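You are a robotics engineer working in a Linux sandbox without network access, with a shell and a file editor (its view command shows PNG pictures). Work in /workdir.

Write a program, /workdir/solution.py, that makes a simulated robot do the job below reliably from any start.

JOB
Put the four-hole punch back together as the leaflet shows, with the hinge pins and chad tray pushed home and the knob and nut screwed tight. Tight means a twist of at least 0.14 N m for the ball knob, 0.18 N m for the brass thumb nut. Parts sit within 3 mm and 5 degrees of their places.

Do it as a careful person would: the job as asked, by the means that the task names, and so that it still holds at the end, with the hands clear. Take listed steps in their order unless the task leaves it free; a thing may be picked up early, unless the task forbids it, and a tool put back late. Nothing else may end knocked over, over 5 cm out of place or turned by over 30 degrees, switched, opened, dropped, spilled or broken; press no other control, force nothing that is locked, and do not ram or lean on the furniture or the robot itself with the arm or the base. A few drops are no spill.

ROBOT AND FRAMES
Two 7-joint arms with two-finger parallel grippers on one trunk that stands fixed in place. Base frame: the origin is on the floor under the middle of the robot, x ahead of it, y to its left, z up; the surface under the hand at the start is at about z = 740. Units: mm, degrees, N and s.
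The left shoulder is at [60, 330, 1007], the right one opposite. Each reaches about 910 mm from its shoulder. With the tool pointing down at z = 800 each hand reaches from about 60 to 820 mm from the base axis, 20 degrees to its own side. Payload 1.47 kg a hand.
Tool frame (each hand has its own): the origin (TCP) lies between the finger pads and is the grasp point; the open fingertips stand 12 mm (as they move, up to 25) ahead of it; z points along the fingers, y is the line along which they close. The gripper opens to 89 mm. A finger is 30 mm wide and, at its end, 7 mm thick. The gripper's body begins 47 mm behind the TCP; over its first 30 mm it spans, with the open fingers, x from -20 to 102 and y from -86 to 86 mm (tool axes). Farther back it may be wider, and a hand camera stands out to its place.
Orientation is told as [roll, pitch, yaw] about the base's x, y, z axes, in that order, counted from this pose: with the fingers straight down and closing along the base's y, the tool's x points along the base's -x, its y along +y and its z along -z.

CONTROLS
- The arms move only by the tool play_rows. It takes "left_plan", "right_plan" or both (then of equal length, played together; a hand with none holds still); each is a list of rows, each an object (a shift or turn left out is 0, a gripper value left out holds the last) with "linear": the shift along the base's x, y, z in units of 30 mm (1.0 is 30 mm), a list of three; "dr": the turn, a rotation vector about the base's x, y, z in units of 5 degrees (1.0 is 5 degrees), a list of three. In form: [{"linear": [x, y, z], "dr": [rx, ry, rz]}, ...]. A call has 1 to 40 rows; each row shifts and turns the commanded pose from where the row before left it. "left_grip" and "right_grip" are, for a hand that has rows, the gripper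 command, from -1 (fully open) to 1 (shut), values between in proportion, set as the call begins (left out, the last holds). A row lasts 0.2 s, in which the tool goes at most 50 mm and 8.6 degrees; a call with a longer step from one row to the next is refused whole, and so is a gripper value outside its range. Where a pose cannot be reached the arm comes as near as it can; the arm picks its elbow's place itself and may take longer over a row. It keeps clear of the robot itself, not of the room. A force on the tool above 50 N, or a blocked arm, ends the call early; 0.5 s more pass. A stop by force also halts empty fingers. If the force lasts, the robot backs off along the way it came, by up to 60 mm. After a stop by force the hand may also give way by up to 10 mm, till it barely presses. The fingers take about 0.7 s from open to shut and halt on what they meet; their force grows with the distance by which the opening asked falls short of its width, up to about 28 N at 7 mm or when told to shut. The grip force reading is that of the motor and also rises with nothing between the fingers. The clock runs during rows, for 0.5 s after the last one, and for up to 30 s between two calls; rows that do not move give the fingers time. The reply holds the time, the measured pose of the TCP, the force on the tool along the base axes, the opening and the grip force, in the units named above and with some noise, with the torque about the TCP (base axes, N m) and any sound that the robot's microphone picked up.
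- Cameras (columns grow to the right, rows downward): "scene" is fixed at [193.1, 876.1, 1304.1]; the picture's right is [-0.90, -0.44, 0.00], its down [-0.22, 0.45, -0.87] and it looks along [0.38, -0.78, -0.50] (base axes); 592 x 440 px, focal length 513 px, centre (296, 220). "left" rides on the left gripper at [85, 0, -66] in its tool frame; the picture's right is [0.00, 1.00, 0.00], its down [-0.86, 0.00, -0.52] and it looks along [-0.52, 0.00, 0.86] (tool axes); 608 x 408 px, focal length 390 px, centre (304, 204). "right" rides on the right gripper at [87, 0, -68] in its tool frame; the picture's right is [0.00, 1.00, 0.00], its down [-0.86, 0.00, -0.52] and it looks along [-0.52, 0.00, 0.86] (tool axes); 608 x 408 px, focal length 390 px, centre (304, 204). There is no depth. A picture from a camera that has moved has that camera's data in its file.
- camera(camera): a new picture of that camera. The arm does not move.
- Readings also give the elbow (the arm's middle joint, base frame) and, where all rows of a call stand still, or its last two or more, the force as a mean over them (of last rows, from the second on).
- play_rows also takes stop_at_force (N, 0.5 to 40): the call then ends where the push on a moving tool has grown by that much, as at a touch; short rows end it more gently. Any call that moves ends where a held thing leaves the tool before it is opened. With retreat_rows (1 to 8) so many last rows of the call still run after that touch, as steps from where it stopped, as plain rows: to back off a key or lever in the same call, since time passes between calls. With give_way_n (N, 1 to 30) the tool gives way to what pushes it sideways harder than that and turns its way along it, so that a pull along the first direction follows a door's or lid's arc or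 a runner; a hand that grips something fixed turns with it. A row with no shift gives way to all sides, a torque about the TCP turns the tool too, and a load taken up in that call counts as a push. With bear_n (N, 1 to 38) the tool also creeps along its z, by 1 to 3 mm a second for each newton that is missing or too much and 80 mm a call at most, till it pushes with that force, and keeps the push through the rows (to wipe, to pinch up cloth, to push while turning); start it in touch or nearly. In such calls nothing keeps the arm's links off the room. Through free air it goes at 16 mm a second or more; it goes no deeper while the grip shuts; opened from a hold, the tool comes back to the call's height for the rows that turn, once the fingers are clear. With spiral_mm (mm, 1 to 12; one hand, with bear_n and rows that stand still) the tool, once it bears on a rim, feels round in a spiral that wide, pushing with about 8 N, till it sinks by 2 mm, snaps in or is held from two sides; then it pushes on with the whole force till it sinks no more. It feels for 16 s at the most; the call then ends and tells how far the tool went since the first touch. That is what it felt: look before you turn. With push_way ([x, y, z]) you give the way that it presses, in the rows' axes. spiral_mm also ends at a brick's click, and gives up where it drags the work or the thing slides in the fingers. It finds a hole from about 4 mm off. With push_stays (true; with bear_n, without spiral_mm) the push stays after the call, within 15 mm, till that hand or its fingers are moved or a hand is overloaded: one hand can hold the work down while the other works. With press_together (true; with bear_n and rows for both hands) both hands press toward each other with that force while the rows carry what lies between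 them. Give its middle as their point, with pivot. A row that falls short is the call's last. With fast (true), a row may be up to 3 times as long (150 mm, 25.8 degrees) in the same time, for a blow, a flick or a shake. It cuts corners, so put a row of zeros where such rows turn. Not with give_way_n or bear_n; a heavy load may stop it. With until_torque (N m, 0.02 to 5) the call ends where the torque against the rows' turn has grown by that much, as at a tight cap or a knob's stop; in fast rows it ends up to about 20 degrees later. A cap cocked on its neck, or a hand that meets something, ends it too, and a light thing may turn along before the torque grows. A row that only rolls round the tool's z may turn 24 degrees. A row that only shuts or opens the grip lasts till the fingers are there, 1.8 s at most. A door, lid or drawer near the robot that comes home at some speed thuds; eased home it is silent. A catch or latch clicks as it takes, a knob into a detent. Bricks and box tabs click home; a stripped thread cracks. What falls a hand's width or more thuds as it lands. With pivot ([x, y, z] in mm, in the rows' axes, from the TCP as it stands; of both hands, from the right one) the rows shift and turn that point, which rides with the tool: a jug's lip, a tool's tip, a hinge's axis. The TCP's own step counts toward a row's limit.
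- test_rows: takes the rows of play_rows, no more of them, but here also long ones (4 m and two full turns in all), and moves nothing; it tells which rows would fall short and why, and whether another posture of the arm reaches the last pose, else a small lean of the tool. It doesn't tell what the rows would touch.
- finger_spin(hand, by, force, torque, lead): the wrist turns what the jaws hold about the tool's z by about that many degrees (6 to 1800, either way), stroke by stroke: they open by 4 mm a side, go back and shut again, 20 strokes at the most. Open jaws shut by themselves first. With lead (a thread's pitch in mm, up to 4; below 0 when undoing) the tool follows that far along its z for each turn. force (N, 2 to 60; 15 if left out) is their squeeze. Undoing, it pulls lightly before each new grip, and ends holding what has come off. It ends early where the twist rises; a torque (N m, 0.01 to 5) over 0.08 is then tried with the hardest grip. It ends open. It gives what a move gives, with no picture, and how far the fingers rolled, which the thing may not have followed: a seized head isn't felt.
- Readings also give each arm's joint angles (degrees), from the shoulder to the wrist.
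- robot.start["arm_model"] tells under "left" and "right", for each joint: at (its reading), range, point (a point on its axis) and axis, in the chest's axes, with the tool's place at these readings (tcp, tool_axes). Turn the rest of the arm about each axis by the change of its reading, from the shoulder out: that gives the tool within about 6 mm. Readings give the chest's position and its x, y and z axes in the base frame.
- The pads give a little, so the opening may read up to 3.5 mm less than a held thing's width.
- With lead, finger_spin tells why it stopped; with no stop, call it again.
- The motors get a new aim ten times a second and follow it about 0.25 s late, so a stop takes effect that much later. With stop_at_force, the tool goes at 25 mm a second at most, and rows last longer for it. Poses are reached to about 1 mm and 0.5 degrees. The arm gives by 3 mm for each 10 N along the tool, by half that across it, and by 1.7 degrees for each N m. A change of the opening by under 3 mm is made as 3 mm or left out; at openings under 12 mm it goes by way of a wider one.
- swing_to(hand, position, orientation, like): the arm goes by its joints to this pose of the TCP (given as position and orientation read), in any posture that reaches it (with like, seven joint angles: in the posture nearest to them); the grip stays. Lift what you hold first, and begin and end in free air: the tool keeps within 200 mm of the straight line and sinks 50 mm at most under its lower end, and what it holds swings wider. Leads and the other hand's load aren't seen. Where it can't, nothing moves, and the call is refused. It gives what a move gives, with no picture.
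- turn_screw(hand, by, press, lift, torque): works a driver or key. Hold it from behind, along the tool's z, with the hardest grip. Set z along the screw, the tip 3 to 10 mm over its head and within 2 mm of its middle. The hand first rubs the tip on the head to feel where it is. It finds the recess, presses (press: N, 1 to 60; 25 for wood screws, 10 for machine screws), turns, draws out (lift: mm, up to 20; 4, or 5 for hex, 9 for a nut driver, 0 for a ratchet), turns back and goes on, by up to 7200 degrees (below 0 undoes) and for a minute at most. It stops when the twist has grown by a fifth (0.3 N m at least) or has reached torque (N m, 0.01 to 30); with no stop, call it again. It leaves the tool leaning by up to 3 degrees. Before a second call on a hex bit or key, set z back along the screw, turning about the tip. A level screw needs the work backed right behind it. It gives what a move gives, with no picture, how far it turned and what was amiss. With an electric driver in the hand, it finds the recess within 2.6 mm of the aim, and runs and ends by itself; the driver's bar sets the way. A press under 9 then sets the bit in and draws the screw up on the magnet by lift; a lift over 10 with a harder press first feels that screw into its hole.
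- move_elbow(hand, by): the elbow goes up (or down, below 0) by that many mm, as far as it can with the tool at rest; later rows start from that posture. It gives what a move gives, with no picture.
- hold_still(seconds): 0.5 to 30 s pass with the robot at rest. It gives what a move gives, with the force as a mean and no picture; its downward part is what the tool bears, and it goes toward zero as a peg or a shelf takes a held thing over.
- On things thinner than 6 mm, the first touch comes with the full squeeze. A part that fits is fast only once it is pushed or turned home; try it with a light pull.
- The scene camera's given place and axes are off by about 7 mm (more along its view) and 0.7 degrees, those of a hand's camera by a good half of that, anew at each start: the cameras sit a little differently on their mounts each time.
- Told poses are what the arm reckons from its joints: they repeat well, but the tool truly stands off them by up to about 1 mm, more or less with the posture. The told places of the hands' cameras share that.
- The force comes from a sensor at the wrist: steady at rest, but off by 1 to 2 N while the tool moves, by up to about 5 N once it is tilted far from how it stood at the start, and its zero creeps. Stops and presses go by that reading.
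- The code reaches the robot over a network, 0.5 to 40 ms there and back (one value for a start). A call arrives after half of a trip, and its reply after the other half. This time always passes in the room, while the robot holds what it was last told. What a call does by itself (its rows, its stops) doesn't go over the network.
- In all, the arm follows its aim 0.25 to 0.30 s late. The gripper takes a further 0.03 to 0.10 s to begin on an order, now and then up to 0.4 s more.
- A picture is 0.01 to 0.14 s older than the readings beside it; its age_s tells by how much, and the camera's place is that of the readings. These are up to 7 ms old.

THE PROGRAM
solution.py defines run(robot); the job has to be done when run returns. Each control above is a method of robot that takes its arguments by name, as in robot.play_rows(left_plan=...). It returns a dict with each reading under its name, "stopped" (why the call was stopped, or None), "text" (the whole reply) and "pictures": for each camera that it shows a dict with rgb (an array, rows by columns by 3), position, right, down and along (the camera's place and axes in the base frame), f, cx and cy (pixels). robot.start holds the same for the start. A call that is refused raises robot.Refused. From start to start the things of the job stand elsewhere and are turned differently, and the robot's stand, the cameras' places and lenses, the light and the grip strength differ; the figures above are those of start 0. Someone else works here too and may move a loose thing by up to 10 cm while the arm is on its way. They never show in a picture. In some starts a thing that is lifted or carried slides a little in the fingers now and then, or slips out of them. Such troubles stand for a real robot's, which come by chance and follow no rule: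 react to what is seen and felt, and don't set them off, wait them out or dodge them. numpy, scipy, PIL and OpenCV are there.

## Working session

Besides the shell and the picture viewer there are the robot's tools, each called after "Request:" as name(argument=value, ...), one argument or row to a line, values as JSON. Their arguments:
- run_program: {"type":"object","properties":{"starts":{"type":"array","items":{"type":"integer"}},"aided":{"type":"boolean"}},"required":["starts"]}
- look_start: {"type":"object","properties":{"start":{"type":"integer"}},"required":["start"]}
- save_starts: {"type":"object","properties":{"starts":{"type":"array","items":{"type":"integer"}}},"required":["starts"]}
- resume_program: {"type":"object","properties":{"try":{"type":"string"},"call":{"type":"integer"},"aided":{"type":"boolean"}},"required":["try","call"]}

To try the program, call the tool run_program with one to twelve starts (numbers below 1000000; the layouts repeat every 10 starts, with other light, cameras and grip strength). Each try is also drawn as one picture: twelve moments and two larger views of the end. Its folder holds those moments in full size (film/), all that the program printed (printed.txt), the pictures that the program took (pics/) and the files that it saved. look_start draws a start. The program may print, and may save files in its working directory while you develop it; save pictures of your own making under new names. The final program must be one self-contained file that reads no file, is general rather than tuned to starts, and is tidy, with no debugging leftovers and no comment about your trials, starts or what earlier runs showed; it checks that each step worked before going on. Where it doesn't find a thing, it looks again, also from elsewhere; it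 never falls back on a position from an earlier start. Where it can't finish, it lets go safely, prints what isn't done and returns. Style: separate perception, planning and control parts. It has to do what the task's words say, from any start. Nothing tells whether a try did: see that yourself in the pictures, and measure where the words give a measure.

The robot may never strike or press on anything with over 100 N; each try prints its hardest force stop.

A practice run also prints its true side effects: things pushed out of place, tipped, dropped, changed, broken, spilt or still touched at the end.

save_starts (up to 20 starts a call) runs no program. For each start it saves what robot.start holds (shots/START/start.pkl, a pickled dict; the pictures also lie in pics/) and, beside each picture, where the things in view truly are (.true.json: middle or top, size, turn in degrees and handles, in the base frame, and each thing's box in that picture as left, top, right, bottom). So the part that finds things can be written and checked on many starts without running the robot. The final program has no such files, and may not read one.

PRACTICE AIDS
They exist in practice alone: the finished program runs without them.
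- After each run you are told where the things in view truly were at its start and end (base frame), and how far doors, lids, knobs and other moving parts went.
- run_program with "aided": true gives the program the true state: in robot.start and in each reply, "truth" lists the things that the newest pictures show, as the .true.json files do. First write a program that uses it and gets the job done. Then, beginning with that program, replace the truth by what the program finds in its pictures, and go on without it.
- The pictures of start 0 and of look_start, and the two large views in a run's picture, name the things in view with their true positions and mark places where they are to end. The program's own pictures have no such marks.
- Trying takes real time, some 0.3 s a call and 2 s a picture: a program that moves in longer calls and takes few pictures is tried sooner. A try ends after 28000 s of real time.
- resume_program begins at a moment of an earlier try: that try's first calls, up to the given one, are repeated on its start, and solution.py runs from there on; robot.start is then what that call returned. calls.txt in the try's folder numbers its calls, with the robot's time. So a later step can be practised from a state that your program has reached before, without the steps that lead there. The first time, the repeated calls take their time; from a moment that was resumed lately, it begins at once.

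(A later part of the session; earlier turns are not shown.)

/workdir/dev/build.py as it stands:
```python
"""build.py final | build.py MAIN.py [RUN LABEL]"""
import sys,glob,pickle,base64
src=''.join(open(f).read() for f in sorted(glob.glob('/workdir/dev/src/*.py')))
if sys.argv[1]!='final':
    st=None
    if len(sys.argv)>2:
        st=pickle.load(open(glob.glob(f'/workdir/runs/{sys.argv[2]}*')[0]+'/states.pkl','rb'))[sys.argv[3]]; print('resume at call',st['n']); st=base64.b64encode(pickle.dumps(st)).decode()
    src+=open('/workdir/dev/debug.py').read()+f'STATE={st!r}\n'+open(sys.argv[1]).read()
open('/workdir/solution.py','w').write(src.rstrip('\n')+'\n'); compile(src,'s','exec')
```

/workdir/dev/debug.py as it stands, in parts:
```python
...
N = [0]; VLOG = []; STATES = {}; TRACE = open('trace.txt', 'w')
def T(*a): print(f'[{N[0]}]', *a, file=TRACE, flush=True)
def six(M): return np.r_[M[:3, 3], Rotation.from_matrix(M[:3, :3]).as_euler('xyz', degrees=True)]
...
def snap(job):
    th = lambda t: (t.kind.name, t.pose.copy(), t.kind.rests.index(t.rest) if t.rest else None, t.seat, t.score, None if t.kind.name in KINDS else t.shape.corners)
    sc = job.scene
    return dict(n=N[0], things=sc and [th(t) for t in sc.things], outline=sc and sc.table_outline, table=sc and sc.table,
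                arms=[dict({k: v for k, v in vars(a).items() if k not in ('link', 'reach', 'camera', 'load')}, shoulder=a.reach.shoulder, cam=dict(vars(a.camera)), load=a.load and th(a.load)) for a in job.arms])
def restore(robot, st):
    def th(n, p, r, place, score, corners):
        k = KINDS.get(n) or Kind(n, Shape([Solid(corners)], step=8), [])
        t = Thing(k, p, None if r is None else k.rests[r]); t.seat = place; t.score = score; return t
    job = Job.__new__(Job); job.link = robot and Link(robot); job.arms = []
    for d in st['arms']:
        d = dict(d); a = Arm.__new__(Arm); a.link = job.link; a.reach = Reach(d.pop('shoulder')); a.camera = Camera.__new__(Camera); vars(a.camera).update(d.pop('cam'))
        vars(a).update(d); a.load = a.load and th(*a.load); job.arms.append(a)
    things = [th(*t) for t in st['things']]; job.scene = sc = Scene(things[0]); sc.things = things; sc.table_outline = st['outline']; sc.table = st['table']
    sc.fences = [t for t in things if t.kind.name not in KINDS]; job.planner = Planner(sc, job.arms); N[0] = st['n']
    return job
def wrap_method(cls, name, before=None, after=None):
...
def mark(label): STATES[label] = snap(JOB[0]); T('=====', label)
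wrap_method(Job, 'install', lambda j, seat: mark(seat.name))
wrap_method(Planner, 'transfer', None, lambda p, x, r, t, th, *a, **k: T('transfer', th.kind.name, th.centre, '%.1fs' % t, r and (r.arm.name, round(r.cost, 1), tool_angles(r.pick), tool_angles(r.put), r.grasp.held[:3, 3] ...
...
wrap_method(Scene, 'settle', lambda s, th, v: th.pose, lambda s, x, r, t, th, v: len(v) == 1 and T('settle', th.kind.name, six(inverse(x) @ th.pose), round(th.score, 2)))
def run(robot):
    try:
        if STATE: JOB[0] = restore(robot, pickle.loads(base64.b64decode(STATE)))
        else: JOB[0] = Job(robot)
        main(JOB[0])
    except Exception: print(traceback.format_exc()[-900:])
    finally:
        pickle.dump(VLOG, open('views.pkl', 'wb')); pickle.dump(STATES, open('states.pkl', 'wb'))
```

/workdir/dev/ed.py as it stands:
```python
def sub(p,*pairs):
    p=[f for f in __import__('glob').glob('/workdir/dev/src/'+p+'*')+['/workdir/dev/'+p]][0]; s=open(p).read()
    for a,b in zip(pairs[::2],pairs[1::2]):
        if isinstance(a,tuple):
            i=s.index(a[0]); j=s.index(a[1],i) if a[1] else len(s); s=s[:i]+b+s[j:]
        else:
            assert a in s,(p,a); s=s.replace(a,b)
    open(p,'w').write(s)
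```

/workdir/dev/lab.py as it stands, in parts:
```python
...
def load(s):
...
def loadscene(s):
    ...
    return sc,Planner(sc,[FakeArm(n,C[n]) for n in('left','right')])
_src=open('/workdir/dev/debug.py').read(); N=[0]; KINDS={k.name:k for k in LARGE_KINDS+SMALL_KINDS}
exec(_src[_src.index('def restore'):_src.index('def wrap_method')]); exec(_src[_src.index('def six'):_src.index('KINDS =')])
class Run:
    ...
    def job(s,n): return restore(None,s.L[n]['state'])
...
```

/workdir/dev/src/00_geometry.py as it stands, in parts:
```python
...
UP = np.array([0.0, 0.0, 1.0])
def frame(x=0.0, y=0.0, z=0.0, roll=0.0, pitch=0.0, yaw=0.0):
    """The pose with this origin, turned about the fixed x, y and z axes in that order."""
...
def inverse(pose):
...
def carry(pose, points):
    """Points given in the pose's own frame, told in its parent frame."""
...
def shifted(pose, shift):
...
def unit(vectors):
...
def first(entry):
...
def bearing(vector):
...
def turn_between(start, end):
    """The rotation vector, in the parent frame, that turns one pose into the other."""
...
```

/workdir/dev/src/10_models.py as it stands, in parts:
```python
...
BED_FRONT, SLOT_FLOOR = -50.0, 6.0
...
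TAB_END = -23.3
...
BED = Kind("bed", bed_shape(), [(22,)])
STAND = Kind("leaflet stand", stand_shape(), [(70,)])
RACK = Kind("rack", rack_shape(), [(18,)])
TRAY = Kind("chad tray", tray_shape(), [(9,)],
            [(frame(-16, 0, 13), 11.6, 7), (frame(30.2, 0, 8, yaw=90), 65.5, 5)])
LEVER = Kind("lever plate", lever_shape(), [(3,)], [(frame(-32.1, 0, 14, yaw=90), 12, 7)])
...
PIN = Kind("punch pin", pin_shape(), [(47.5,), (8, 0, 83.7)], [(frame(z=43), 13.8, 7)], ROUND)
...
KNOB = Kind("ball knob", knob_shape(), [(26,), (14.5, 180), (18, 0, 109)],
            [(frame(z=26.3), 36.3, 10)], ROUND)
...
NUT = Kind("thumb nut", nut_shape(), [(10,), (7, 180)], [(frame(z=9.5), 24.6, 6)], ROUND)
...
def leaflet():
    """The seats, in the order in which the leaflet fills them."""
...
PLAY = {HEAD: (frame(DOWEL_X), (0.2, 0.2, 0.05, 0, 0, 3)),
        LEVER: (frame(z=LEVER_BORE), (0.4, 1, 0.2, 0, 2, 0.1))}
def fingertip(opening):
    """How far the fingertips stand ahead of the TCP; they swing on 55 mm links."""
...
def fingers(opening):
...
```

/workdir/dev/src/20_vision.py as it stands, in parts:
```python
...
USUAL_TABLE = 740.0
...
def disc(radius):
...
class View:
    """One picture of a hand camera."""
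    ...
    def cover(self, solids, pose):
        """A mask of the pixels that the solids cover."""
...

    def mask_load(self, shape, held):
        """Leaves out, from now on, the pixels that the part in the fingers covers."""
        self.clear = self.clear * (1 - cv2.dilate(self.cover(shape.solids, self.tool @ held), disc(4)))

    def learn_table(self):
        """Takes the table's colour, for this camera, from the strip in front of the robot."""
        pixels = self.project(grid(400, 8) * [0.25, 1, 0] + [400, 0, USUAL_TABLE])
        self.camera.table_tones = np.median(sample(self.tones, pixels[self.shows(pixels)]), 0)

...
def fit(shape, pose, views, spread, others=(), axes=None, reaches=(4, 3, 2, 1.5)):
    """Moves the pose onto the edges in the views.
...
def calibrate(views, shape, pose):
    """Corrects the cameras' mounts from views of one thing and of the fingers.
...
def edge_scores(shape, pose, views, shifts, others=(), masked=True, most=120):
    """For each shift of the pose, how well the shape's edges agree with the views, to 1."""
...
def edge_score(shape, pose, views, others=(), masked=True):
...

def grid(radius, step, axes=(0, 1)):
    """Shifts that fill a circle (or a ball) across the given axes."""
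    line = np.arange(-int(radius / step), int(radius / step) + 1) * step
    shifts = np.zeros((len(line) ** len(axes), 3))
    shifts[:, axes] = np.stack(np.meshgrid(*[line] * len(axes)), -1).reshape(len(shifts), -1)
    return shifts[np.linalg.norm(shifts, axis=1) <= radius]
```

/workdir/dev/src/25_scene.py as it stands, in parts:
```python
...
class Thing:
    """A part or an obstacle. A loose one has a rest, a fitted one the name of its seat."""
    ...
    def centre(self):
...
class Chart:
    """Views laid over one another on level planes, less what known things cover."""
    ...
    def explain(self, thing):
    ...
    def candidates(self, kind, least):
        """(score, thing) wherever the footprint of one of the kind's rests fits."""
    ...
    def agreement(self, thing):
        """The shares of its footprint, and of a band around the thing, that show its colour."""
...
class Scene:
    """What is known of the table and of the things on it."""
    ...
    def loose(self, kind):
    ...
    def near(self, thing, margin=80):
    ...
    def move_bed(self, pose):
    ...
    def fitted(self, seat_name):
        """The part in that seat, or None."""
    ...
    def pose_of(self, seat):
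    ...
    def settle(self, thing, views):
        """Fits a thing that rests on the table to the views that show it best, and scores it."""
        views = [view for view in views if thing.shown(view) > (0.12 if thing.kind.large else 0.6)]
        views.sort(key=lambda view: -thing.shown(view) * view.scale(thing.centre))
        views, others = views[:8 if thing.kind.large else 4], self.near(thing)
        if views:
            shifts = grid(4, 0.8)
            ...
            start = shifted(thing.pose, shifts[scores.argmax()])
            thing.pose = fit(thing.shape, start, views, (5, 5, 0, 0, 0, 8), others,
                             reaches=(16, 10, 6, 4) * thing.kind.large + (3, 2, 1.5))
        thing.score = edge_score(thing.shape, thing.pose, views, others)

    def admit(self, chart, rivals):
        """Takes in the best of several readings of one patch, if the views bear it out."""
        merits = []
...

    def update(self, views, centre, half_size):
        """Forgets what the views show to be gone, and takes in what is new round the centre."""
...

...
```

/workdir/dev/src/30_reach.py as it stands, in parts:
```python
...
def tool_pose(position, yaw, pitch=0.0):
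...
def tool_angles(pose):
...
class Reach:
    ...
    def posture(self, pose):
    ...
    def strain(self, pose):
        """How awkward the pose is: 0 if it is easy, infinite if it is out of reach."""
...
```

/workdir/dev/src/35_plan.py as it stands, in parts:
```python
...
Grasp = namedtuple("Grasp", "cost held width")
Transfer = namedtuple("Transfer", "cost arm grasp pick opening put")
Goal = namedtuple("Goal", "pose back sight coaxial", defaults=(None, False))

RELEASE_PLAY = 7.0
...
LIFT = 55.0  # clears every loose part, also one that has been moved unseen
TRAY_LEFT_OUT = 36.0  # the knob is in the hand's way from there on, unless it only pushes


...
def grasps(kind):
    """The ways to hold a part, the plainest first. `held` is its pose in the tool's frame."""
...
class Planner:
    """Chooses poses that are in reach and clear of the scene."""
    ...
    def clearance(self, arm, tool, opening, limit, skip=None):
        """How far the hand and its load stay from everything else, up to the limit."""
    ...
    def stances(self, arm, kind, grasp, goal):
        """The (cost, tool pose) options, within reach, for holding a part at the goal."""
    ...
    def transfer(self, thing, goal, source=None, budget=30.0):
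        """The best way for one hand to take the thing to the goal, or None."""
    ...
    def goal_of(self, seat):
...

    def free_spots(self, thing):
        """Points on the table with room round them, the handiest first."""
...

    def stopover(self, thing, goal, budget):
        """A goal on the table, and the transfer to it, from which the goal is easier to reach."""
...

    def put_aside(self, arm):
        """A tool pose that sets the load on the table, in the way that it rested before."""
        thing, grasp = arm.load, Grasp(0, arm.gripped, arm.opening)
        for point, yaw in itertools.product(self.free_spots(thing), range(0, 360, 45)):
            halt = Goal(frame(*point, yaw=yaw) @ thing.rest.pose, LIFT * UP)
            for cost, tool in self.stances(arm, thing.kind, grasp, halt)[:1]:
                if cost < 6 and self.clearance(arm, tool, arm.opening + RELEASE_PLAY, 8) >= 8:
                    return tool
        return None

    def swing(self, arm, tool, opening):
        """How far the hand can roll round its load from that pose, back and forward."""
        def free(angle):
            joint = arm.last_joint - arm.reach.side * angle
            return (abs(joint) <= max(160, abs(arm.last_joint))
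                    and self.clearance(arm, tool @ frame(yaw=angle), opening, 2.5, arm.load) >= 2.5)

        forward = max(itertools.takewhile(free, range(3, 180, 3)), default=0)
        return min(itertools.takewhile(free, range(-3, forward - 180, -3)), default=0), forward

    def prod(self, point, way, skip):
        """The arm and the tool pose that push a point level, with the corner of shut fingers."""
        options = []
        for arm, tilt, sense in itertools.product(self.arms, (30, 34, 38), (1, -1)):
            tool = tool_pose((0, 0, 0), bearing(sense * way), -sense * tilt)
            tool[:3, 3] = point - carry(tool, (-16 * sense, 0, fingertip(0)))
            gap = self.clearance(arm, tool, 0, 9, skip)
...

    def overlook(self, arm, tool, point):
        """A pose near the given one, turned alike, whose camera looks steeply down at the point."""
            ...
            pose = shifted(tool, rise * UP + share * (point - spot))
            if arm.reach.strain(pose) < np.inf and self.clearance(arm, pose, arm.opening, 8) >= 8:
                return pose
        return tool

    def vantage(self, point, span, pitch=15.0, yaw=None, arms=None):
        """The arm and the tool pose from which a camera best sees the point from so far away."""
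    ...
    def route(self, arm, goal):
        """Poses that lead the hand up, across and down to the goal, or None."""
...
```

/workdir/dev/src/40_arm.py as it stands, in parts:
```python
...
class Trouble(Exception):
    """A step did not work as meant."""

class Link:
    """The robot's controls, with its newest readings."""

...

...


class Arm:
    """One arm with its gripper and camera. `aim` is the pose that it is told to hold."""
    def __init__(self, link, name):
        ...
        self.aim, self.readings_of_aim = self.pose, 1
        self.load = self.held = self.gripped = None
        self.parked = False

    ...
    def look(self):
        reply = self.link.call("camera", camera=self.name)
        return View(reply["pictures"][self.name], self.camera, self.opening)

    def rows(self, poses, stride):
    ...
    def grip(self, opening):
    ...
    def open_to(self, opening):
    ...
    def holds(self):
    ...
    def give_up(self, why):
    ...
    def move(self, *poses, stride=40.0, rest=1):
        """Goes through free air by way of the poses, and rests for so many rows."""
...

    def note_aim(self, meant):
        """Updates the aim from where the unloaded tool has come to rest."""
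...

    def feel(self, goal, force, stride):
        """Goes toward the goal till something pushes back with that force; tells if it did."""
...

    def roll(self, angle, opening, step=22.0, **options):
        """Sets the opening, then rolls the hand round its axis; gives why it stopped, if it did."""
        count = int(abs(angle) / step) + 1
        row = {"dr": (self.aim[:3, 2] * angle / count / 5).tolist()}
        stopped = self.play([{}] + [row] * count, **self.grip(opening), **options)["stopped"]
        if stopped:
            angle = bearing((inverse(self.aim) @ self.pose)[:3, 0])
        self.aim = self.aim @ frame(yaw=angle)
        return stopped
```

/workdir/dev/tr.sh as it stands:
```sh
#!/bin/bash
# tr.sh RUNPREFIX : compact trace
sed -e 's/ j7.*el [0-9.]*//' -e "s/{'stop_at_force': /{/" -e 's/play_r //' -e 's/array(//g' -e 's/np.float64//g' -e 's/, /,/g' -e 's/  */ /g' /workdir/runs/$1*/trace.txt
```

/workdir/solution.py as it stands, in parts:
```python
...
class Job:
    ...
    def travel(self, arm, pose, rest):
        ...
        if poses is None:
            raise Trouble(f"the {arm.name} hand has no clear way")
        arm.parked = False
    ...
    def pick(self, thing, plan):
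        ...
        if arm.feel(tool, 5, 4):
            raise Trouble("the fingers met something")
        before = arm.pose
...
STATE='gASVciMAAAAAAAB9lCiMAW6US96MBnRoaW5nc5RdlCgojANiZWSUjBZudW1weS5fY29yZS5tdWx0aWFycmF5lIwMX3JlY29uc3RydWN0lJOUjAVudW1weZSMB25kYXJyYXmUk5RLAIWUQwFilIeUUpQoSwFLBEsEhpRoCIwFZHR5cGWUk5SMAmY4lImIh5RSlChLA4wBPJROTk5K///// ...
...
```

```bash
cd /workdir/dev; ./tr.sh 016 | grep -n -A3 -B2 "left the tool" | cut -c1-250; ./tr.sh 021 | grep -n -A6 -B1 "torque grew" | cut -c1-200 | head -24; python - <<'E'
exec(open('/workdir/dev/lab.py').read())
for s in range(60,70):
    sc,P=loadscene(s); B=inverse(sc.bed.pose)
    print(s,six(sc.bed.pose)[[0,1,5]].round(), 'edge',sc.table_outline[:,0,0].min().round(), ' '.join('%s(%d,%d)'%(t.kind.name[:4],*carry(B,t.centre)[:2]) for t in sc.things if t.kind in (RACK,LEVER,TRAY,KNOB)))
E
```

```text
25-[128] 205.7 l 1 {'left_grip': 1.0} [685.9,293.0,777.3] [0.0,0.1,12.7] F [-0.4,-0.1,0.2] M [0.0,-0.07,0.0] w 11.6 27.9 
26-[129] 206.8 l 3 [685.0,292.5,806.6] [0.0,0.2,12.7] F [-0.3,-0.1,-0.5] M [0.02,-0.04,0.01] w 11.6 27.5 
27:[130] 209.9 l 24 [519.0,98.6,862.3] [0.1,0.2,-0.3] F [0.0,0.3,-0.6] M [-0.03,-0.02,0.01] w 0.0 22.5 {'stopped': 'stopped in row 12 (left hand): the held thing left the tool; the commanded pose is now the measured one','heard': 'thud'}
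96-[317] 550.4 l 10 {'left_grip': 0.04} [469.3,-75.2,865.3] [-0.3,0.3,146.0] F [-0.7,0.8,0.2] M [-0.13,-0.09,-0.01] w 42.0 0.0 
97:[318] 551.7 l 10 {'left_grip': 1.0,'until_torque': 0.12} [469.7,-75.4,865.0] [-0.3,0.4,131.5] F [0.5,0.0,-0.2] M [-0.28,-0.07,-0.12] w 35.2 27.7 {'stopped': 'stopped in row 4 (left hand): the torqu
98-[319] 552.6 l 2 [469.4,-75.3,864.9] [-0.4,0.4,131.4] F [0.7,0.4,-0.1] M [-0.22,-0.08,-0.08] w 35.2 27.7 
99-[320] 553.8 l 2 {'left_grip': 0.04} [469.8,-74.9,865.0] [-0.4,0.4,146.2] F [-0.4,0.7,0.0] M [-0.11,-0.07,0.0] w 42.8 0.1 
100:[321] 558.8 l 22 {'left_grip': 1.0,'until_torque': 0.3} [469.3,-75.4,865.0] [-0.5,0.1,125.8] F [-0.5,-0.4,0.2] M [-0.12,-0.02,-0.07] w 35.6 28.2 {'stopped': 'stopped in row 14 (left hand): the tor
101-[322] 560.1 l 2 {'left_grip': 0.04} [469.4,-75.1,865.0] [-0.5,0.1,146.1] F [-0.4,0.6,0.2] M [-0.09,-0.05,0.0] w 42.8 0.1 
102:[323] 561.5 l 22 {'left_grip': 1.0,'until_torque': 0.3} [469.5,-74.8,865.1] [-0.4,0.1,145.3] F [-0.8,0.7,0.5] M [-0.12,-0.05,-0.04] w 35.6 28.3 {'stopped': 'stopped in row 4 (left hand): the torqu
103-[324] 564.0 l 9 {'left_grip': 0.04} [469.6,-74.1,865.1] [0.0,-0.9,-16.2] F [-0.8,0.3,0.0] M [-0.05,-0.09,0.0] w 42.0 0.0 
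104-[325] 565.0 l 1 {'left_grip': -0.12} [469.4,-74.3,865.2] [0.0,-0.9,-16.1] F [-0.6,0.4,0.1] M [-0.06,-0.08,0.01] w 50.0 0.0 
105-[326] 566.5 l 5 [469.3,-74.6,905.1] [0.0,-0.9,-16.1] F [-0.3,0.3,0.0] M [-0.04,-0.03,0.0] w 50.0 0.1 
106-[327] ===== paper stop
107-[327] transfer paper stop [380.55 -54.43 749.17] 2.7s ('left',(6.2),[ 0. , 0. ,104.2]),[ 0. , 0. ,-1.05]),[-6. , 0. ,32.13]))
108-[328] 570.2 l 1 {'left_grip': 0.29} [469.2,-74.6,905.0] [0.0,-0.9,-16.1] F [-0.5,0.3,-0.1] M [-0.04,-0.06,0.0] w 31.2 0.0 
--
872-[1093] 1469.8 l 2 {'left_grip': 0.3} [515.2,84.5,810.4] [0.0,0.2,-10.2] F [-0.2,0.7,-0.5] M [-0.1,-0.02,-0.03] w 30.8 0.1 
873:[1094] 1471.1 l 2 {'left_grip': 1.0,'until_torque': 0.12} [515.1,85.1,810.6] [0.1,0.2,-13.2] F [-0.2,1.0,-0.4] M [-0.19,0.04,-0.12] w 24.4 27.2 {'stopped': 'stopped in row 2 (left hand): the torqu
874-[1095] 1472.0 l 2 [515.1,85.1,810.6] [0.1,0.2,-13.2] F [0.3,0.2,-0.6] M [0.01,0.05,-0.12] w 24.4 27.4 
875-[1096] 1473.2 l 2 {'left_grip': 0.3} [514.9,85.1,810.4] [0.1,0.3,-10.2] F [-0.2,0.5,-0.4] M [-0.07,-0.03,-0.02] w 30.4 0.1 
876:[1097] 1477.2 l 22 {'left_grip': 1.0,'until_torque': 0.3} [515.0,84.8,810.5] [0.0,0.2,-22.5] F [-0.1,0.5,-0.2] M [-0.22,0.03,-0.17] w 24.4 27.9 {'stopped': 'stopped in row 9 (left hand): the torqu
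877-[1098] 1478.3 l 2 {'left_grip': 0.3} [515.1,85.4,810.2] [0.0,0.3,-9.4] F [-0.3,0.6,-0.5] M [-0.06,-0.04,-0.01] w 30.4 0.0 
878:[1099] 1481.4 l 22 {'left_grip': 1.0,'until_torque': 0.3} [514.8,84.8,810.3] [0.0,0.2,-22.9] F [-0.1,0.9,-0.4] M [-0.2,0.04,-0.14] w 24.4 28.0 {'stopped': 'stopped in row 9 (left hand): the torque
879-[1100] 1482.5 l 2 {'left_grip': 0.3} [514.8,85.1,810.1] [0.0,0.3,-15.8] F [-0.4,0.5,-0.5] M [-0.07,-0.05,-0.02] w 30.4 0.0 
880-[1101] 1483.5 l 1 {'left_grip': 0.14} [514.8,85.2,810.1] [0.0,0.3,-15.8] F [-0.5,0.5,-0.4] M [-0.07,-0.06,-0.02] w 38.4 0.0 
881-[1102] 1485.0 l 5 [515.1,85.2,850.3] [0.0,0.3,-15.8] F [-0.1,0.2,-0.7] M [-0.03,-0.01,-0.02] w 38.4 0.0 
60 [613.  12.  -1.] edge 275.0 chad(-213,-252) leve(-162,277) rack(47,327) ball(-122,-46)
61 [536. -76.  -1.] edge 202.0 chad(-230,-282) leve(-179,299) rack(55,326) ball(-245,-97)
62 [524. 159.   7.] edge 142.0 chad(-171,-328) leve(-176,267) rack(31,322) ball(-30,224)
63 [549.  28.  -1.] edge 235.0 chad(-194,-276) leve(-210,292) rack(45,327) ball(-95,6)
64 [610.  48.  -1.] edge 300.0 chad(-203,-344) leve(-173,260) rack(26,285) ball(-162,2)
65 [514. 135.  -1.] edge 180.0 chad(-165,-307) leve(-172,269) rack(12,312) ball(-128,24)
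66 [543. 172.   4.] edge 217.0 chad(-206,-293) leve(-164,263) rack(47,300) ball(-281,-42)
67 [ 545. -154.   -1.] edge 215.0 chad(-207,-280) leve(-200,252) rack(35,307) ball(-180,59)
68 [597.  36.   3.] edge 271.0 chad(-221,-289) leve(-189,233) rack(37,294) ball(-105,-105)
69 [584. -95.  -5.] edge 246.0 chad(-195,-249) leve(-167,257) rack(38,325) ball(-170,-64)
```

```bash
cd /workdir/dev; python - <<'E'
from ed import sub
sub('35',
'''TRAY_LEFT_OUT = 36.0  # the knob is in the hand's way from there on, unless it only pushes
''','''DOORSTEP = 52.0  # from the bed to where the tray can be set down clear of the knob
TRAY_LEFT_OUT = 36.0  # the knob is in the hand's way from there on, unless it only pushes
''',
'''Goal = namedtuple''','''Wrench = namedtuple("Wrench", "arm tool stroke")
Goal = namedtuple''',
'''    def free_spots(self''','''    def doorstep(self, seat):
        """The goal on the table from which the tray is led into its slot."""
        return Goal(self.scene.pose_of(seat) @ frame(-seat.depth - DOORSTEP, 0, -SLOT_FLOOR),
                    LIFT * UP)

    def free_spots(self''',
('    def put_aside','    def prod'),
'''    def put_aside(self, arm):
        """A pose on the table for the load, in which it rests the way that it did before."""
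        thing, grasp = arm.load, Grasp(0, arm.held, arm.opening)
        for point, yaw in itertools.product(self.free_spots(thing), range(0, 360, 45)):
            halt = Goal(frame(*point, yaw=yaw) @ thing.rest.pose, LIFT * UP)
            for cost, tool in self.stances(arm, thing.kind, grasp, halt)[:1]:
                if cost < 6 and self.clearance(arm, tool, arm.opening + RELEASE_PLAY, 8) >= 8:
                    return tool @ arm.held
        return None

    def wrench(self, axis, opening, thing):
        """The arm, and its pose at the start of the longest stroke round an upright axis."""
        tools = [tool_pose(axis, -yaw) for yaw in range(0, 360, 5)]
        options = []
        for arm in self.arms:
            free = [15 < arm.reach.posture(tool).twist < 320 and arm.reach.strain(tool) < np.inf
                    and self.clearance(arm, tool, opening, 3, thing) >= 3 for tool in tools]
            for i, tool in enumerate(tools):
                stroke = 5 * (len(list(itertools.takewhile(bool, (free * 2)[i:i + 36]))) - 1)
                merit = (stroke * (0.7 if arm.parked else 1)
                         - abs(arm.reach.posture(tool).twist - 170) / 100)
                options.append((merit, Wrench(arm, tool, stroke)))
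        best = max(options, key=first)[1]
        return best if best.stroke >= 15 else None

''',
'''            if arm.reach.strain(pose) < np.inf and self.clearance(arm, pose, arm.opening, 8) >= 8:
                return pose
''','''            if arm.reach.strain(pose) < np.inf and all(
                    self.clearance(arm, shifted(pose, z * UP), arm.opening, 8) >= 8
                    for z in (0, 25, 50, 75)):
                return pose
''')
sub('25',
'''            thing.pose = fit(thing.shape, start, views, (5, 5, 0, 0, 0, 8), others,
''','''            spread = (5, 5, 0, 0, 0, 0 if thing.rest.round else 8)
            thing.pose = fit(thing.shape, start, views, spread, others,
''',
('    def admit(self','    def update(self'),
'''    def merit(self, chart, thing):
        """Settles the thing, and tells how well the views bear it out; 0 if they don't."""
        self.settle(thing, chart.views)
        fill, spill = chart.agreement(thing)
        plausible = (thing.score > (0.15 if thing.kind is PIN else 0.3) and fill > 0.45
                     and (thing.kind.large or spill < 0.06 + thing.score ** 3))
        usual = thing.rest is thing.kind.rests[0]
        return plausible * (thing.score + 0.5 * fill - spill + 0.02 * usual)

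    def admit(self, chart, rivals):
        """Takes in the best of several readings of one patch, if the views bear it out."""
        merits = [self.merit(chart, thing) for thing in rivals]
        if max(merits, default=0) > 0:
            self.things.append(rivals[np.argmax(merits)])
            chart.explain(self.things[-1])

    def confirms(self, thing, view):
        """Fits a loose thing to a close view; tells if it is still there."""
        chart = Chart([view], self.table, thing.centre, 0)
        for other in self.near(thing):
            chart.explain(other)
        return self.merit(chart, thing) > 0

    def refit(self, seat, views):
        """Fits the bed, and the part that carries the seat, to close views of the seat."""
        self.move_bed(fit(BED.shape, self.bed.pose, views, (1, 1, 1, 0, 0, 0.2),
                          self.near(self.bed), frame(*self.pose_of(seat)[:3, 3])))
        self.bed.score = edge_score(BED.shape, self.bed.pose, views, self.near(self.bed))
        if seat.base:
            base = self.fitted(seat.base)
            pivot, play = PLAY[base.kind]
            base.pose = fit(base.shape, base.pose, views, play, self.near(base), base.pose @ pivot)

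    def shortfall(self, seat, views):
        """How far the views show the seat's part to stand out, and how clearly they show it."""
        part = Thing(seat.kind, self.pose_of(seat))
        others = [other for other in self.near(part) if other.seat != seat.name]
        outs = np.arange(-2, seat.depth + 3, 0.5)
        shifts = -outs[:, None] * (self.bed.pose[:3, :3] @ seat.way)
        scores = edge_scores(part.shape, part.pose, views, shifts, others, most=400)
        return outs[scores.argmax()], scores.max()

''')
sub('40','''self.load = self.held = self.gripped = None
''','''self.load = self.held = None
        self.way_out = None
''')
E
cat > src/50_job.py <<'E'
# ======================================================================================
# Control: getting about and looking round
# ======================================================================================

class Surveyor:
    """Moves the hands through free air, one at a time, and keeps the scene up to date."""

    def __init__(self, robot):
        self.link = Link(robot)
        self.arms = [Arm(self.link, name) for name in ("right", "left")]
        self.scene = self.planner = None

    def go(self, arm, pose, rest=2):
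        for other in self.arms:
            if other is not arm:
                self.park(other)
        self.travel(arm, pose, rest)

    def travel(self, arm, pose, rest):
        poses = self.planner.route(arm, pose) if self.planner else [pose]
        if poses is None:
            raise Trouble(f"the {arm.name} hand has no clear way")
        arm.parked = False
        arm.move(*poses, rest=rest)

    def park(self, arm):
        if not arm.parked:
            side = arm.reach.side
            self.travel(arm, tool_pose((330, 480 * side, 1050), 60 * side), 0)
            arm.parked = True

    def look_at(self, point, span, **wishes):
        """A list with a view of the point, or an empty one if no camera can get there."""
        arm, tool = self.planner.vantage(point, span, **wishes)
        if arm is None:
            return []
        self.go(arm, tool)
        return [arm.look()]

    def explore(self):
        """Finds the bed, corrects the cameras by it, and finds all else on the table."""
        views, bed_views = [], []
        for arm in self.arms:
            side = arm.reach.side
            self.go(arm, tool_pose((420, 100 * side, 1040), 0, 15))
            views.append(arm.look())
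            views[-1].learn_table()
            if self.scene is None:
                self.find_bed(arm, views[-1:])
            bed = self.scene.bed.pose
            for y, span, yaw, pitch in ((60, 330, 0, 5), (80, 260, 50, 10), (90, 240, 0, -15)):
                bed_views += self.look_at(carry(bed, (0, side * y, 30)), span, pitch=pitch,
                                          yaw=side * yaw, arms=[arm])
            for x, y in ((-170, 110), (0, 200), (100, 290), (90, 450), (-170, 400)):
                views += self.look_at(carry(bed, (x, side * y, 0)), 400, arms=[arm])
        bed = calibrate(bed_views, BED.shape, self.scene.bed.pose)
        self.scene = Scene(Thing(BED, bed, BED.rests[0]))
        self.planner = Planner(self.scene, self.arms)
        self.scene.update(views + bed_views[::3], bed[:3, 3], np.array([380, 660]))

    def find_bed(self, arm, views):
        chart = Chart(views, USUAL_TABLE, np.array([550, 0]), np.array([350, 700]))
        found = sorted(chart.candidates(BED, 0.3), key=first)
        bed = found[-1][1]
        if bed.pose[0, 0] < 0:
            bed.pose = bed.spot @ frame(yaw=180) @ bed.rest.pose
        self.scene = Scene(bed)
        self.scene.things.append(Thing(STAND, bed.pose @ frame(60)))
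        self.planner = Planner(self.scene, self.arms)

    def survey(self, point):
        """Looks at the table round a point from three sides."""
        point = np.array([point[0], point[1], self.scene.table])
        arm = min(self.arms, key=lambda arm: np.linalg.norm(point - arm.reach.shoulder))
        ahead = bearing(point - arm.reach.shoulder)
        views = []
        for turn, pitch in ((10, 20), (40, 0), (110, 5)):
            views += self.look_at(point, 340, pitch=pitch, yaw=ahead + arm.reach.side * turn,
                                  arms=[arm])
        if views:
            self.scene.update(views, point, 220)

    def find(self, kind):
        """The loose parts of that kind; searches the whole table if none is known."""
        for x, y in ((-130, 0), (-130, 240), (80, 260), (80, 460), (-130, 480), (-280, 240),
                     (-280, 0), (-280, -240), (-130, -240), (80, -260), (80, -460), (-130, -480)):
            if self.scene.loose(kind):
                break
            self.survey(carry(self.scene.bed.pose, (x, y, 0)))
        if not self.scene.loose(kind):
            raise Lost(f"no loose {kind.name} is to be seen")
        return sorted(self.scene.loose(kind), key=lambda thing: thing.centre[1])


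# ======================================================================================
# Control: taking and setting down parts
# ======================================================================================

class Handler(Surveyor):
    """Picks parts up, sets them down, and gets out of trouble."""

    def fetch(self, kind, goal):
        """Takes a part in a grasp that suits the goal, if need be by way of the table."""
        for _ in range(4):
            plans = []
            for thing in self.find(kind):
                plan = self.planner.transfer(thing, goal)
                if plan and plan.cost < EASY:
                    return self.pick(thing, plan)
                plans.append((plan.cost if plan else np.inf, thing, plan))
            cost, thing, plan = min(plans, key=first)
            detour, rest = self.planner.stopover(thing, goal, cost - 4)
            if plan and not detour:
                return self.pick(thing, plan)
            if not detour:
                self.focus = thing.centre
                break
            self.pick(thing, detour)
            self.set_down(detour.arm, detour.put @ detour.grasp.held, rest)
        raise Trouble(f"no hand can bring the {kind.name} there")

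    def pick(self, thing, plan):
        """Looks at the part from close by, and grips it."""
        arm, offset = plan.arm, inverse(thing.pose) @ plan.pick
        self.focus = thing.centre
        arm.open_to(plan.opening)
        above = shifted(plan.pick, (120 if thing.kind.large else LIFT) * UP)
        self.go(arm, self.planner.overlook(arm, above, thing.centre))
        if not self.scene.confirms(thing, arm.look()):
            raise Trouble(f"the {thing.kind.name} is not where it was")
        tool = thing.pose @ offset
        self.approach(arm, shifted(tool, 30 * UP), rest=0)
        if arm.feel(tool, 5, 5):
            raise Trouble("the fingers met something")
        error = inverse(arm.pose) @ tool
        arm.open_to(0)
        if not -4 < arm.opening - plan.grasp.width < 2:
            arm.open_to(plan.opening)
            raise Trouble(f"the fingers missed the {thing.kind.name}")
        self.scene.things.remove(thing)
        arm.load, arm.way_out = thing, None
        arm.held = (frame(error[0, 3], 0, error[2, 3], pitch=np.degrees(error[0, 2]))
                    @ plan.grasp.held)
        return plan

    def approach(self, arm, pose, rest=2):
        """Goes to where close work begins, and notes that as the way out of it."""
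        self.go(arm, pose, rest)
        arm.way_out = pose

    def withdraw(self, arm):
        pose, arm.way_out = arm.way_out, None
        if pose is not None:
            arm.move(pose, stride=15, rest=2)

    def study_load(self, arm):
        """Finds how the load sits in the fingers; gives the view."""
        view = arm.look()
        arm.load.pose = view.tool @ arm.held
        arm.held = fit_load(arm.load.shape, arm.held, view, self.scene.near(arm.load))
        return view

    def set_down(self, arm, pose, rest):
        """Carries the load to that pose on the table, and leaves it there."""
        arm.lift()
        self.approach(arm, shifted(pose @ inverse(arm.held), 30 * UP))
        self.study_load(arm)
        tool = pose @ inverse(arm.held)
        arm.move(shifted(tool, 20 * UP))
        arm.feel(shifted(tool, -12 * UP), 4, 2.5)
        thing = self.let_go(arm, pose)
        thing.rest, self.focus = rest, thing.centre
        self.withdraw(arm)

    def let_go(self, arm, pose):
        arm.open_to(arm.opening + RELEASE_PLAY + 1)
        thing, arm.load = arm.load, None
        thing.pose = pose
        self.scene.things.append(thing)
        return thing

    def recover(self):
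        """Backs out, empties the hands and looks at the place where things went wrong."""
        for arm in self.arms:
            if arm.load and not arm.holds():
                arm.load, self.focus = None, arm.pose[:3, 3]
            self.withdraw(arm)
            if arm.load:
                pose = self.planner.put_aside(arm)
                if pose is None:
                    raise Trouble("there is no room to put the part aside")
                self.set_down(arm, pose, arm.load.rest)
        self.survey(self.focus)


# ======================================================================================
# Control: the steps of the leaflet
# ======================================================================================

EASY = 14.0
THREAD = 6.4  # the knob and the nut slide down their studs to this far from home

# Where to try when a part is blocked: across and along the line on which the fingers close.
ROUND_ABOUT = ([(0, 0), (1.2, 0), (-1.2, 0)], [(0, 0), (0, 1.2), (0, -1.2)], [(2.4, 0), (-2.4, 0)])
UP_AND_DOWN = [(z, 0) for z in (0, 0.5, -0.5, 1, -1, 0.25, -0.25, 1.5, -1.5, 2, -2)]
SIDE_TO_SIDE = [(0, y) for y in (0, 1.2, -1.2, 2.4, -2.4)]


class Job(Handler):
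    """Fills the seats in the order of the leaflet."""

    def persist(self, step, *arguments):
        """Does a step, and does it over after trouble."""
        for attempt in range(6):
            try:
                if attempt:
                    self.recover()
                return step(*arguments)
            except Trouble as trouble:
                print(f"Trouble: {trouble}.")
        raise Lost("the same step failed again and again")

    def assemble(self):
        for seat in leaflet():
            if not self.scene.fitted(seat.name):
                self.persist(self.start_tray if seat.kind is TRAY else self.install, seat)
                if seat.kind in (KNOB, NUT):
                    self.persist(self.tighten, seat)
                if seat.kind is TRAY:
                    self.persist(self.push_tray, seat)

    def install(self, seat):
        """Brings a part to its seat and puts it in; a knob or nut, as far as its thread."""
        goal = self.planner.goal_of(seat)
        plan = self.fetch(seat.kind, goal)
        arm, way, hover = plan.arm, -unit(goal.back), shifted(plan.put, goal.back)
        twin = inverse(goal.pose) @ plan.put @ plan.grasp.held
        proud = THREAD * goal.coaxial
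        ahead = 2 * self.scene.bed.pose[:3, 0] * (seat.kind is LEVER)
        arm.lift()
        self.go(arm, self.planner.overlook(arm, hover, goal.pose[:3, 3] + goal.back / 2))
        overview = self.study_load(arm)
        for offsets in ROUND_ABOUT:
            self.approach(arm, shifted(goal.pose @ twin @ inverse(arm.held), goal.back))
            self.scene.refit(seat, [overview, self.study_load(arm)])
            pose = shifted(self.scene.pose_of(seat) @ twin, -proud * way - ahead)
            if self.insert(arm, pose @ inverse(arm.held), way, seat.depth - proud, offsets,
                           3.5 if proud else 6):
                break
            self.withdraw(arm)
        else:
            raise Trouble(f"the {seat.name} does not go in")
        thing = self.let_go(arm, self.scene.pose_of(seat))
        thing.seat, thing.rest = seat.name, None
        if seat.kind is LEVER:
            middle = shifted(arm.aim, ahead)
            arm.feel(shifted(middle, 10 * ahead), 8, 1.5)
            arm.move(middle)
        arm.way_out = shifted(arm.aim, 40 * UP)
        self.withdraw(arm)
        self.inspect(arm, seat, proud)

    def insert(self, arm, tool, way, depth, offsets, force, beyond=12.0):
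        """Leads the load along the way till the tool is at that pose; tells if it got there.

        Where it is blocked, it backs off and tries again, to the side to which it was
        pushed or else at the next offset.
        """
        sides = np.array([np.cross(way, tool[:3, 1]), tool[:3, 1]])
        offsets = list(np.array(offsets) @ sides)
        offset, short, free = offsets.pop(0), depth, None
        for _ in range(len(offsets) + 4):
            arm.move(shifted(tool, offset - (short + 3) * way))
            free = arm.force if free is None else free
            arm.feel(shifted(tool, offset + beyond * way), force, 1.4)
            short = (tool[:3, 3] - arm.pose[:3, 3]) @ way
            push = sides @ (arm.force - free) @ sides
            if short < 2.5:
                return True
            if np.linalg.norm(push) > 1 and beyond:
                offset = offset + 0.8 * unit(push)
            elif offsets:
                offset = offsets.pop(0)
            else:
                break
        return False

    def inspect(self, arm, seat, proud=0.0):
        views = [arm.look()]
        out, score = self.scene.shortfall(seat, views)

    def tighten(self, seat):
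        """Turns the knob or nut, stroke by stroke, till it stands the full torque twice."""
        thing = self.scene.fitted(seat.name)
        grasp = grasps(seat.kind)[0]
        wide = grasp.width + RELEASE_PLAY
        plan = self.planner.wrench((thing.pose @ inverse(grasp.held))[:3, 3] + UP, wide, thing)
        if plan is None:
            raise Trouble(f"no hand can turn the {seat.name}")
        arm, tool, stroke = plan
        arm.open_to(wide)
        self.approach(arm, shifted(tool @ frame(yaw=stroke / 2), 30 * UP), rest=0)
        if arm.feel(tool @ frame(yaw=stroke / 2), 5, 5):
            raise Trouble("the fingers met something")
        arm.open_to(0)
        if abs(arm.opening - grasp.width) > 3:
            arm.open_to(wide)
            raise Trouble(f"the fingers missed the {seat.name}")
        centred = shifted(arm.aim, (arm.pose[:3, 3] - arm.aim[:3, 3]) * [1, 1, 0])
        arm.open_to(wide)
        arm.move(centred)
        angle, turned = stroke / 2, 0
        stages = [(0.12, 22), (0.28, 2), (0.28, 2)]
        while stages and turned < 12 * 360:
            arm.roll(-angle, wide)
            torque, step = stages[0]
            angle, stopped = arm.roll(stroke, 0, step, until_torque=torque)
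            turned += angle
            if stopped:
                stages.pop(0)
        arm.roll(stroke / 2 - angle, wide)
        self.withdraw(arm)
        if stages:
            raise Trouble(f"the {seat.name} does not get tight")
        self.inspect(arm, seat)

    def start_tray(self, seat):
        """Lays the tray before the bed, takes it anew, and leads it in corner first."""
        doorstep = self.planner.doorstep(seat)
        plan = self.fetch(TRAY, doorstep)
        self.set_down(plan.arm, doorstep.pose, TRAY.rests[0])
        goal = self.planner.goal_of(seat)
        arm, way = self.fetch(TRAY, goal).arm, -unit(goal.back)
        level = arm.load.pose[2, 3] + SLOT_FLOOR + 0.4
        self.scene.refit(seat, [arm.last_view])
        mouth = self.scene.pose_of(seat) @ frame(-seat.depth)
        mouth[2, 3] = level

        def tool(depth, skew):
            return (mouth @ frame(seat.depth + depth, yaw=skew) @ frame(-seat.depth)
                    @ inverse(arm.held))

        arm.move(tool(-DOORSTEP, 0))
        arm.way_out = arm.aim
        for depth, skew, reach, offsets in ((3, 3, 10, UP_AND_DOWN), (16, 3, 9, SIDE_TO_SIDE),
                                            (seat.depth - TRAY_LEFT_OUT, 0, 8, SIDE_TO_SIDE)):
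            if not self.insert(arm, tool(depth, skew), way, reach, offsets, 3, beyond=0):
                raise Trouble(f"the {seat.name} does not go in")
            mouth = shifted(mouth, np.cross(way, np.cross(
                arm.aim[:3, 3] - tool(depth, skew)[:3, 3], way)))
        thing = self.let_go(arm, goal.pose)
        thing.seat, thing.rest = seat.name, None
        arm.way_out = shifted(arm.aim, -30 * way)
        self.withdraw(arm)

    def push_tray(self, seat):
        """Pushes the tray home by the end of its tab, with shut fingers."""
        tray, way = self.scene.fitted(seat.name), self.scene.bed.pose[:3, 0]
        end = carry(self.scene.pose_of(seat), (TAB_END, 0, 14))
        arm, tool = self.planner.prod(end, way, tray)
        if arm is None:
            raise Trouble(f"no hand can push the {seat.name}")
        self.approach(arm, shifted(tool, -(TRAY_LEFT_OUT + 12) * way))
        arm.open_to(0)
        arm.feel(shifted(tool, 25 * way), 14, 2)
        short = (tool[:3, 3] - arm.pose[:3, 3]) @ way
        print("tray", short)
        self.withdraw(arm)
        tray.pose = self.scene.pose_of(seat)
        self.inspect(arm, seat)
E
python - <<'E'
from ed import sub
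sub('40',
'''class Link:''','''class Lost(Exception):
    """The job cannot be finished."""


class Link:''',
'''        return View(reply["pictures"][self.name], self.camera, self.opening)
''','''        self.last_view = View(reply["pictures"][self.name], self.camera, self.opening)
        return self.last_view
''',
'''        self.way_out = None
''','''        self.way_out = self.last_view = None
''',
'''    def note_aim(''','''    def lift(self):
        self.move(shifted(self.aim, 25 * UP), stride=12, rest=0)

    def note_aim(''',
('    def roll(self',None),
'''    def roll(self, angle, opening, step=22.0, **options):
        """Sets the opening and rolls the hand; tells how far, and if the torque stopped it."""
        angle = np.clip(angle, -38 * step, 38 * step)
        count = int(abs(angle) / step) + 1
        row = {"dr": (self.aim[:3, 2] * angle / count / 5).tolist()}
        stopped = self.play([{}] + [row] * count, **self.grip(opening), **options)["stopped"]
        if stopped and "torque grew" not in stopped:
            self.give_up(stopped)
        if stopped:
            angle = bearing((inverse(self.aim) @ self.pose)[:3, 0])
        self.aim = self.aim @ frame(yaw=angle)
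        return angle, bool(stopped)


''')
sub('20','''def grid(radius''','''def fit_load(shape, held, view, others):
    """The pose of the part in the fingers, in the tool's frame. Masks it in the view."""
    pads = view.tool @ frame(z=fingertip(view.opening) - 7)
    pose = fit(shape, view.tool @ held, [view], (0.1, 0.3, 0.6, 0.1, 0.2, 0.1), others, pads)
    view.clear = view.clear * (1 - cv2.dilate(view.cover(shape.solids, pose), disc(4)))
    return inverse(view.tool) @ pose


def grid(radius''',
('    def mask_load','    def learn_table'),'')
sub('debug.py',
"if k not in ('link', 'reach', 'camera', 'load')}","if k not in ('link', 'reach', 'camera', 'load', 'last_view')}",
"vars(a).update(d); a.load","a.way_out = None; vars(a).update(d); a.load",
("wrap_method(Job, 'install'","def run(robot)"),
'''for _m in ('install', 'start_tray'): wrap_method(Job, _m, lambda j, seat: mark(seat.name))
for _m in ('tighten', 'push_tray'): wrap_method(Job, _m, lambda j, seat: mark('finish ' + seat.name))
wrap_method(Job, 'recover', lambda j: (T('TROUBLE'), print(f' at call {N[0]}'), mark(f'recover {N[0]}')))
wrap_method(Job, 'pick', lambda j, th, r: T('pick', th.kind.name, th.centre, r.arm.name, round(r.cost, 1), tool_angles(r.pick), tool_angles(r.put), r.grasp.held[:3, 3]))
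wrap_method(Scene, 'refit', lambda s, *r: s.bed.pose, lambda s, x, r, t, *q: T('refit', six(inverse(x) @ s.bed.pose), round(s.bed.score, 2)))
wrap_method(Job, 'study_load', lambda j, a: a.held, lambda j, x, r, t, a: T('held', a.held[:3, 3] - x[:3, 3], turn_between(x, a.held)))
wrap_method(Scene, 'confirms', lambda s, th, v: th.pose, lambda s, x, r, t, th, v: T('confirms', th.kind.name, six(inverse(x) @ th.pose), round(th.score, 2), r))
wrap_method(Scene, 'shortfall', None, lambda s, x, r, t, seat, v: T('shortfall', seat.name, np.round(r, 2)))
wrap_method(Scene, 'update', None, lambda s, x, r, t, *a: T('update %.0fs' % t, ' '.join('%s(%d,%d)%d/%.2f' % (t.kind.name.split()[-1][:4], *t.centre[:2], t.kind.rests.index(t.rest), t.score) for t in s.things if t.rest)))
wrap_method(Job, 'insert', lambda j, a, tool, *r, **k: T('insert', tool[:3, 3], tool_angles(tool)))
''')
E
cat > m1.py <<'E'
def main(job):
    if not STATE: job.explore()
    job.assemble()
    for a in job.arms: job.park(a)
    mark('end')
E
cat > m2.py <<'E'
def main(job):
    sc=job.scene; B=inverse(sc.bed.pose)
    for seat in leaflet():
        if seat.kind in (LEVER,KNOB):
            t=Thing(seat.kind,sc.pose_of(seat)); t.seat=seat.name; sc.things.append(t)
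    seat=leaflet()[-1]
    job.start_tray(seat); job.push_tray(seat)
    mark('end')
E
python - <<'E'
exec(open('/workdir/dev/lab.py').read())
for s in range(60,70):
    sc,P=loadscene(s); B=inverse(sc.bed.pose)
    print(s,' '.join('%s(%d,%d)'%(t.kind.name[:9],*carry(B,t.centre)[:2]) for t in sc.things if not t.kind.large and -230<carry(B,t.centre)[0]<-50 and abs(carry(B,t.centre)[1])<165))
E
```

```text
60 punch hea(-116,-126) hinge pin(-194,35) paper sto(-90,85) ball knob(-122,-46) return sp(-187,82)
61 punch hea(-181,-94) hinge pin(-203,42) punch hea(-104,-55) punch pin(-166,115) punch pin(-92,74) paper sto(-156,17)
62 hinge pin(-102,-38) hinge pin(-192,-6) paper sto(-102,32)
63 punch hea(-181,-32) hinge pin(-156,48) hinge pin(-211,100) thumb nut(-100,-153) paper sto(-101,79) ball knob(-95,6)
64 hinge pin(-223,26) hinge pin(-159,-73) ball knob(-162,2) punch pin(-76,-84) return sp(-81,17)
65 hinge pin(-183,-58) thumb nut(-94,-81) ball knob(-128,24)
66 hinge pin(-212,-61) punch hea(-108,-108) hinge pin(-214,63) punch pin(-96,94) punch pin(-157,-15) paper sto(-132,46) return sp(-118,-45)
67 hinge pin(-188,-46) punch pin(-114,37) punch pin(-84,104) ball knob(-180,59) paper sto(-115,-51)
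68 hinge pin(-195,-3) thumb nut(-89,-22) ball knob(-105,-105) paper sto(-114,32)
69 hinge pin(-228,74) hinge pin(-121,66) ball knob(-170,-64) paper sto(-174,35) return sp(-76,72)
```

```bash
cd /workdir/dev; python build.py m1.py
```

```text
(no output)
```

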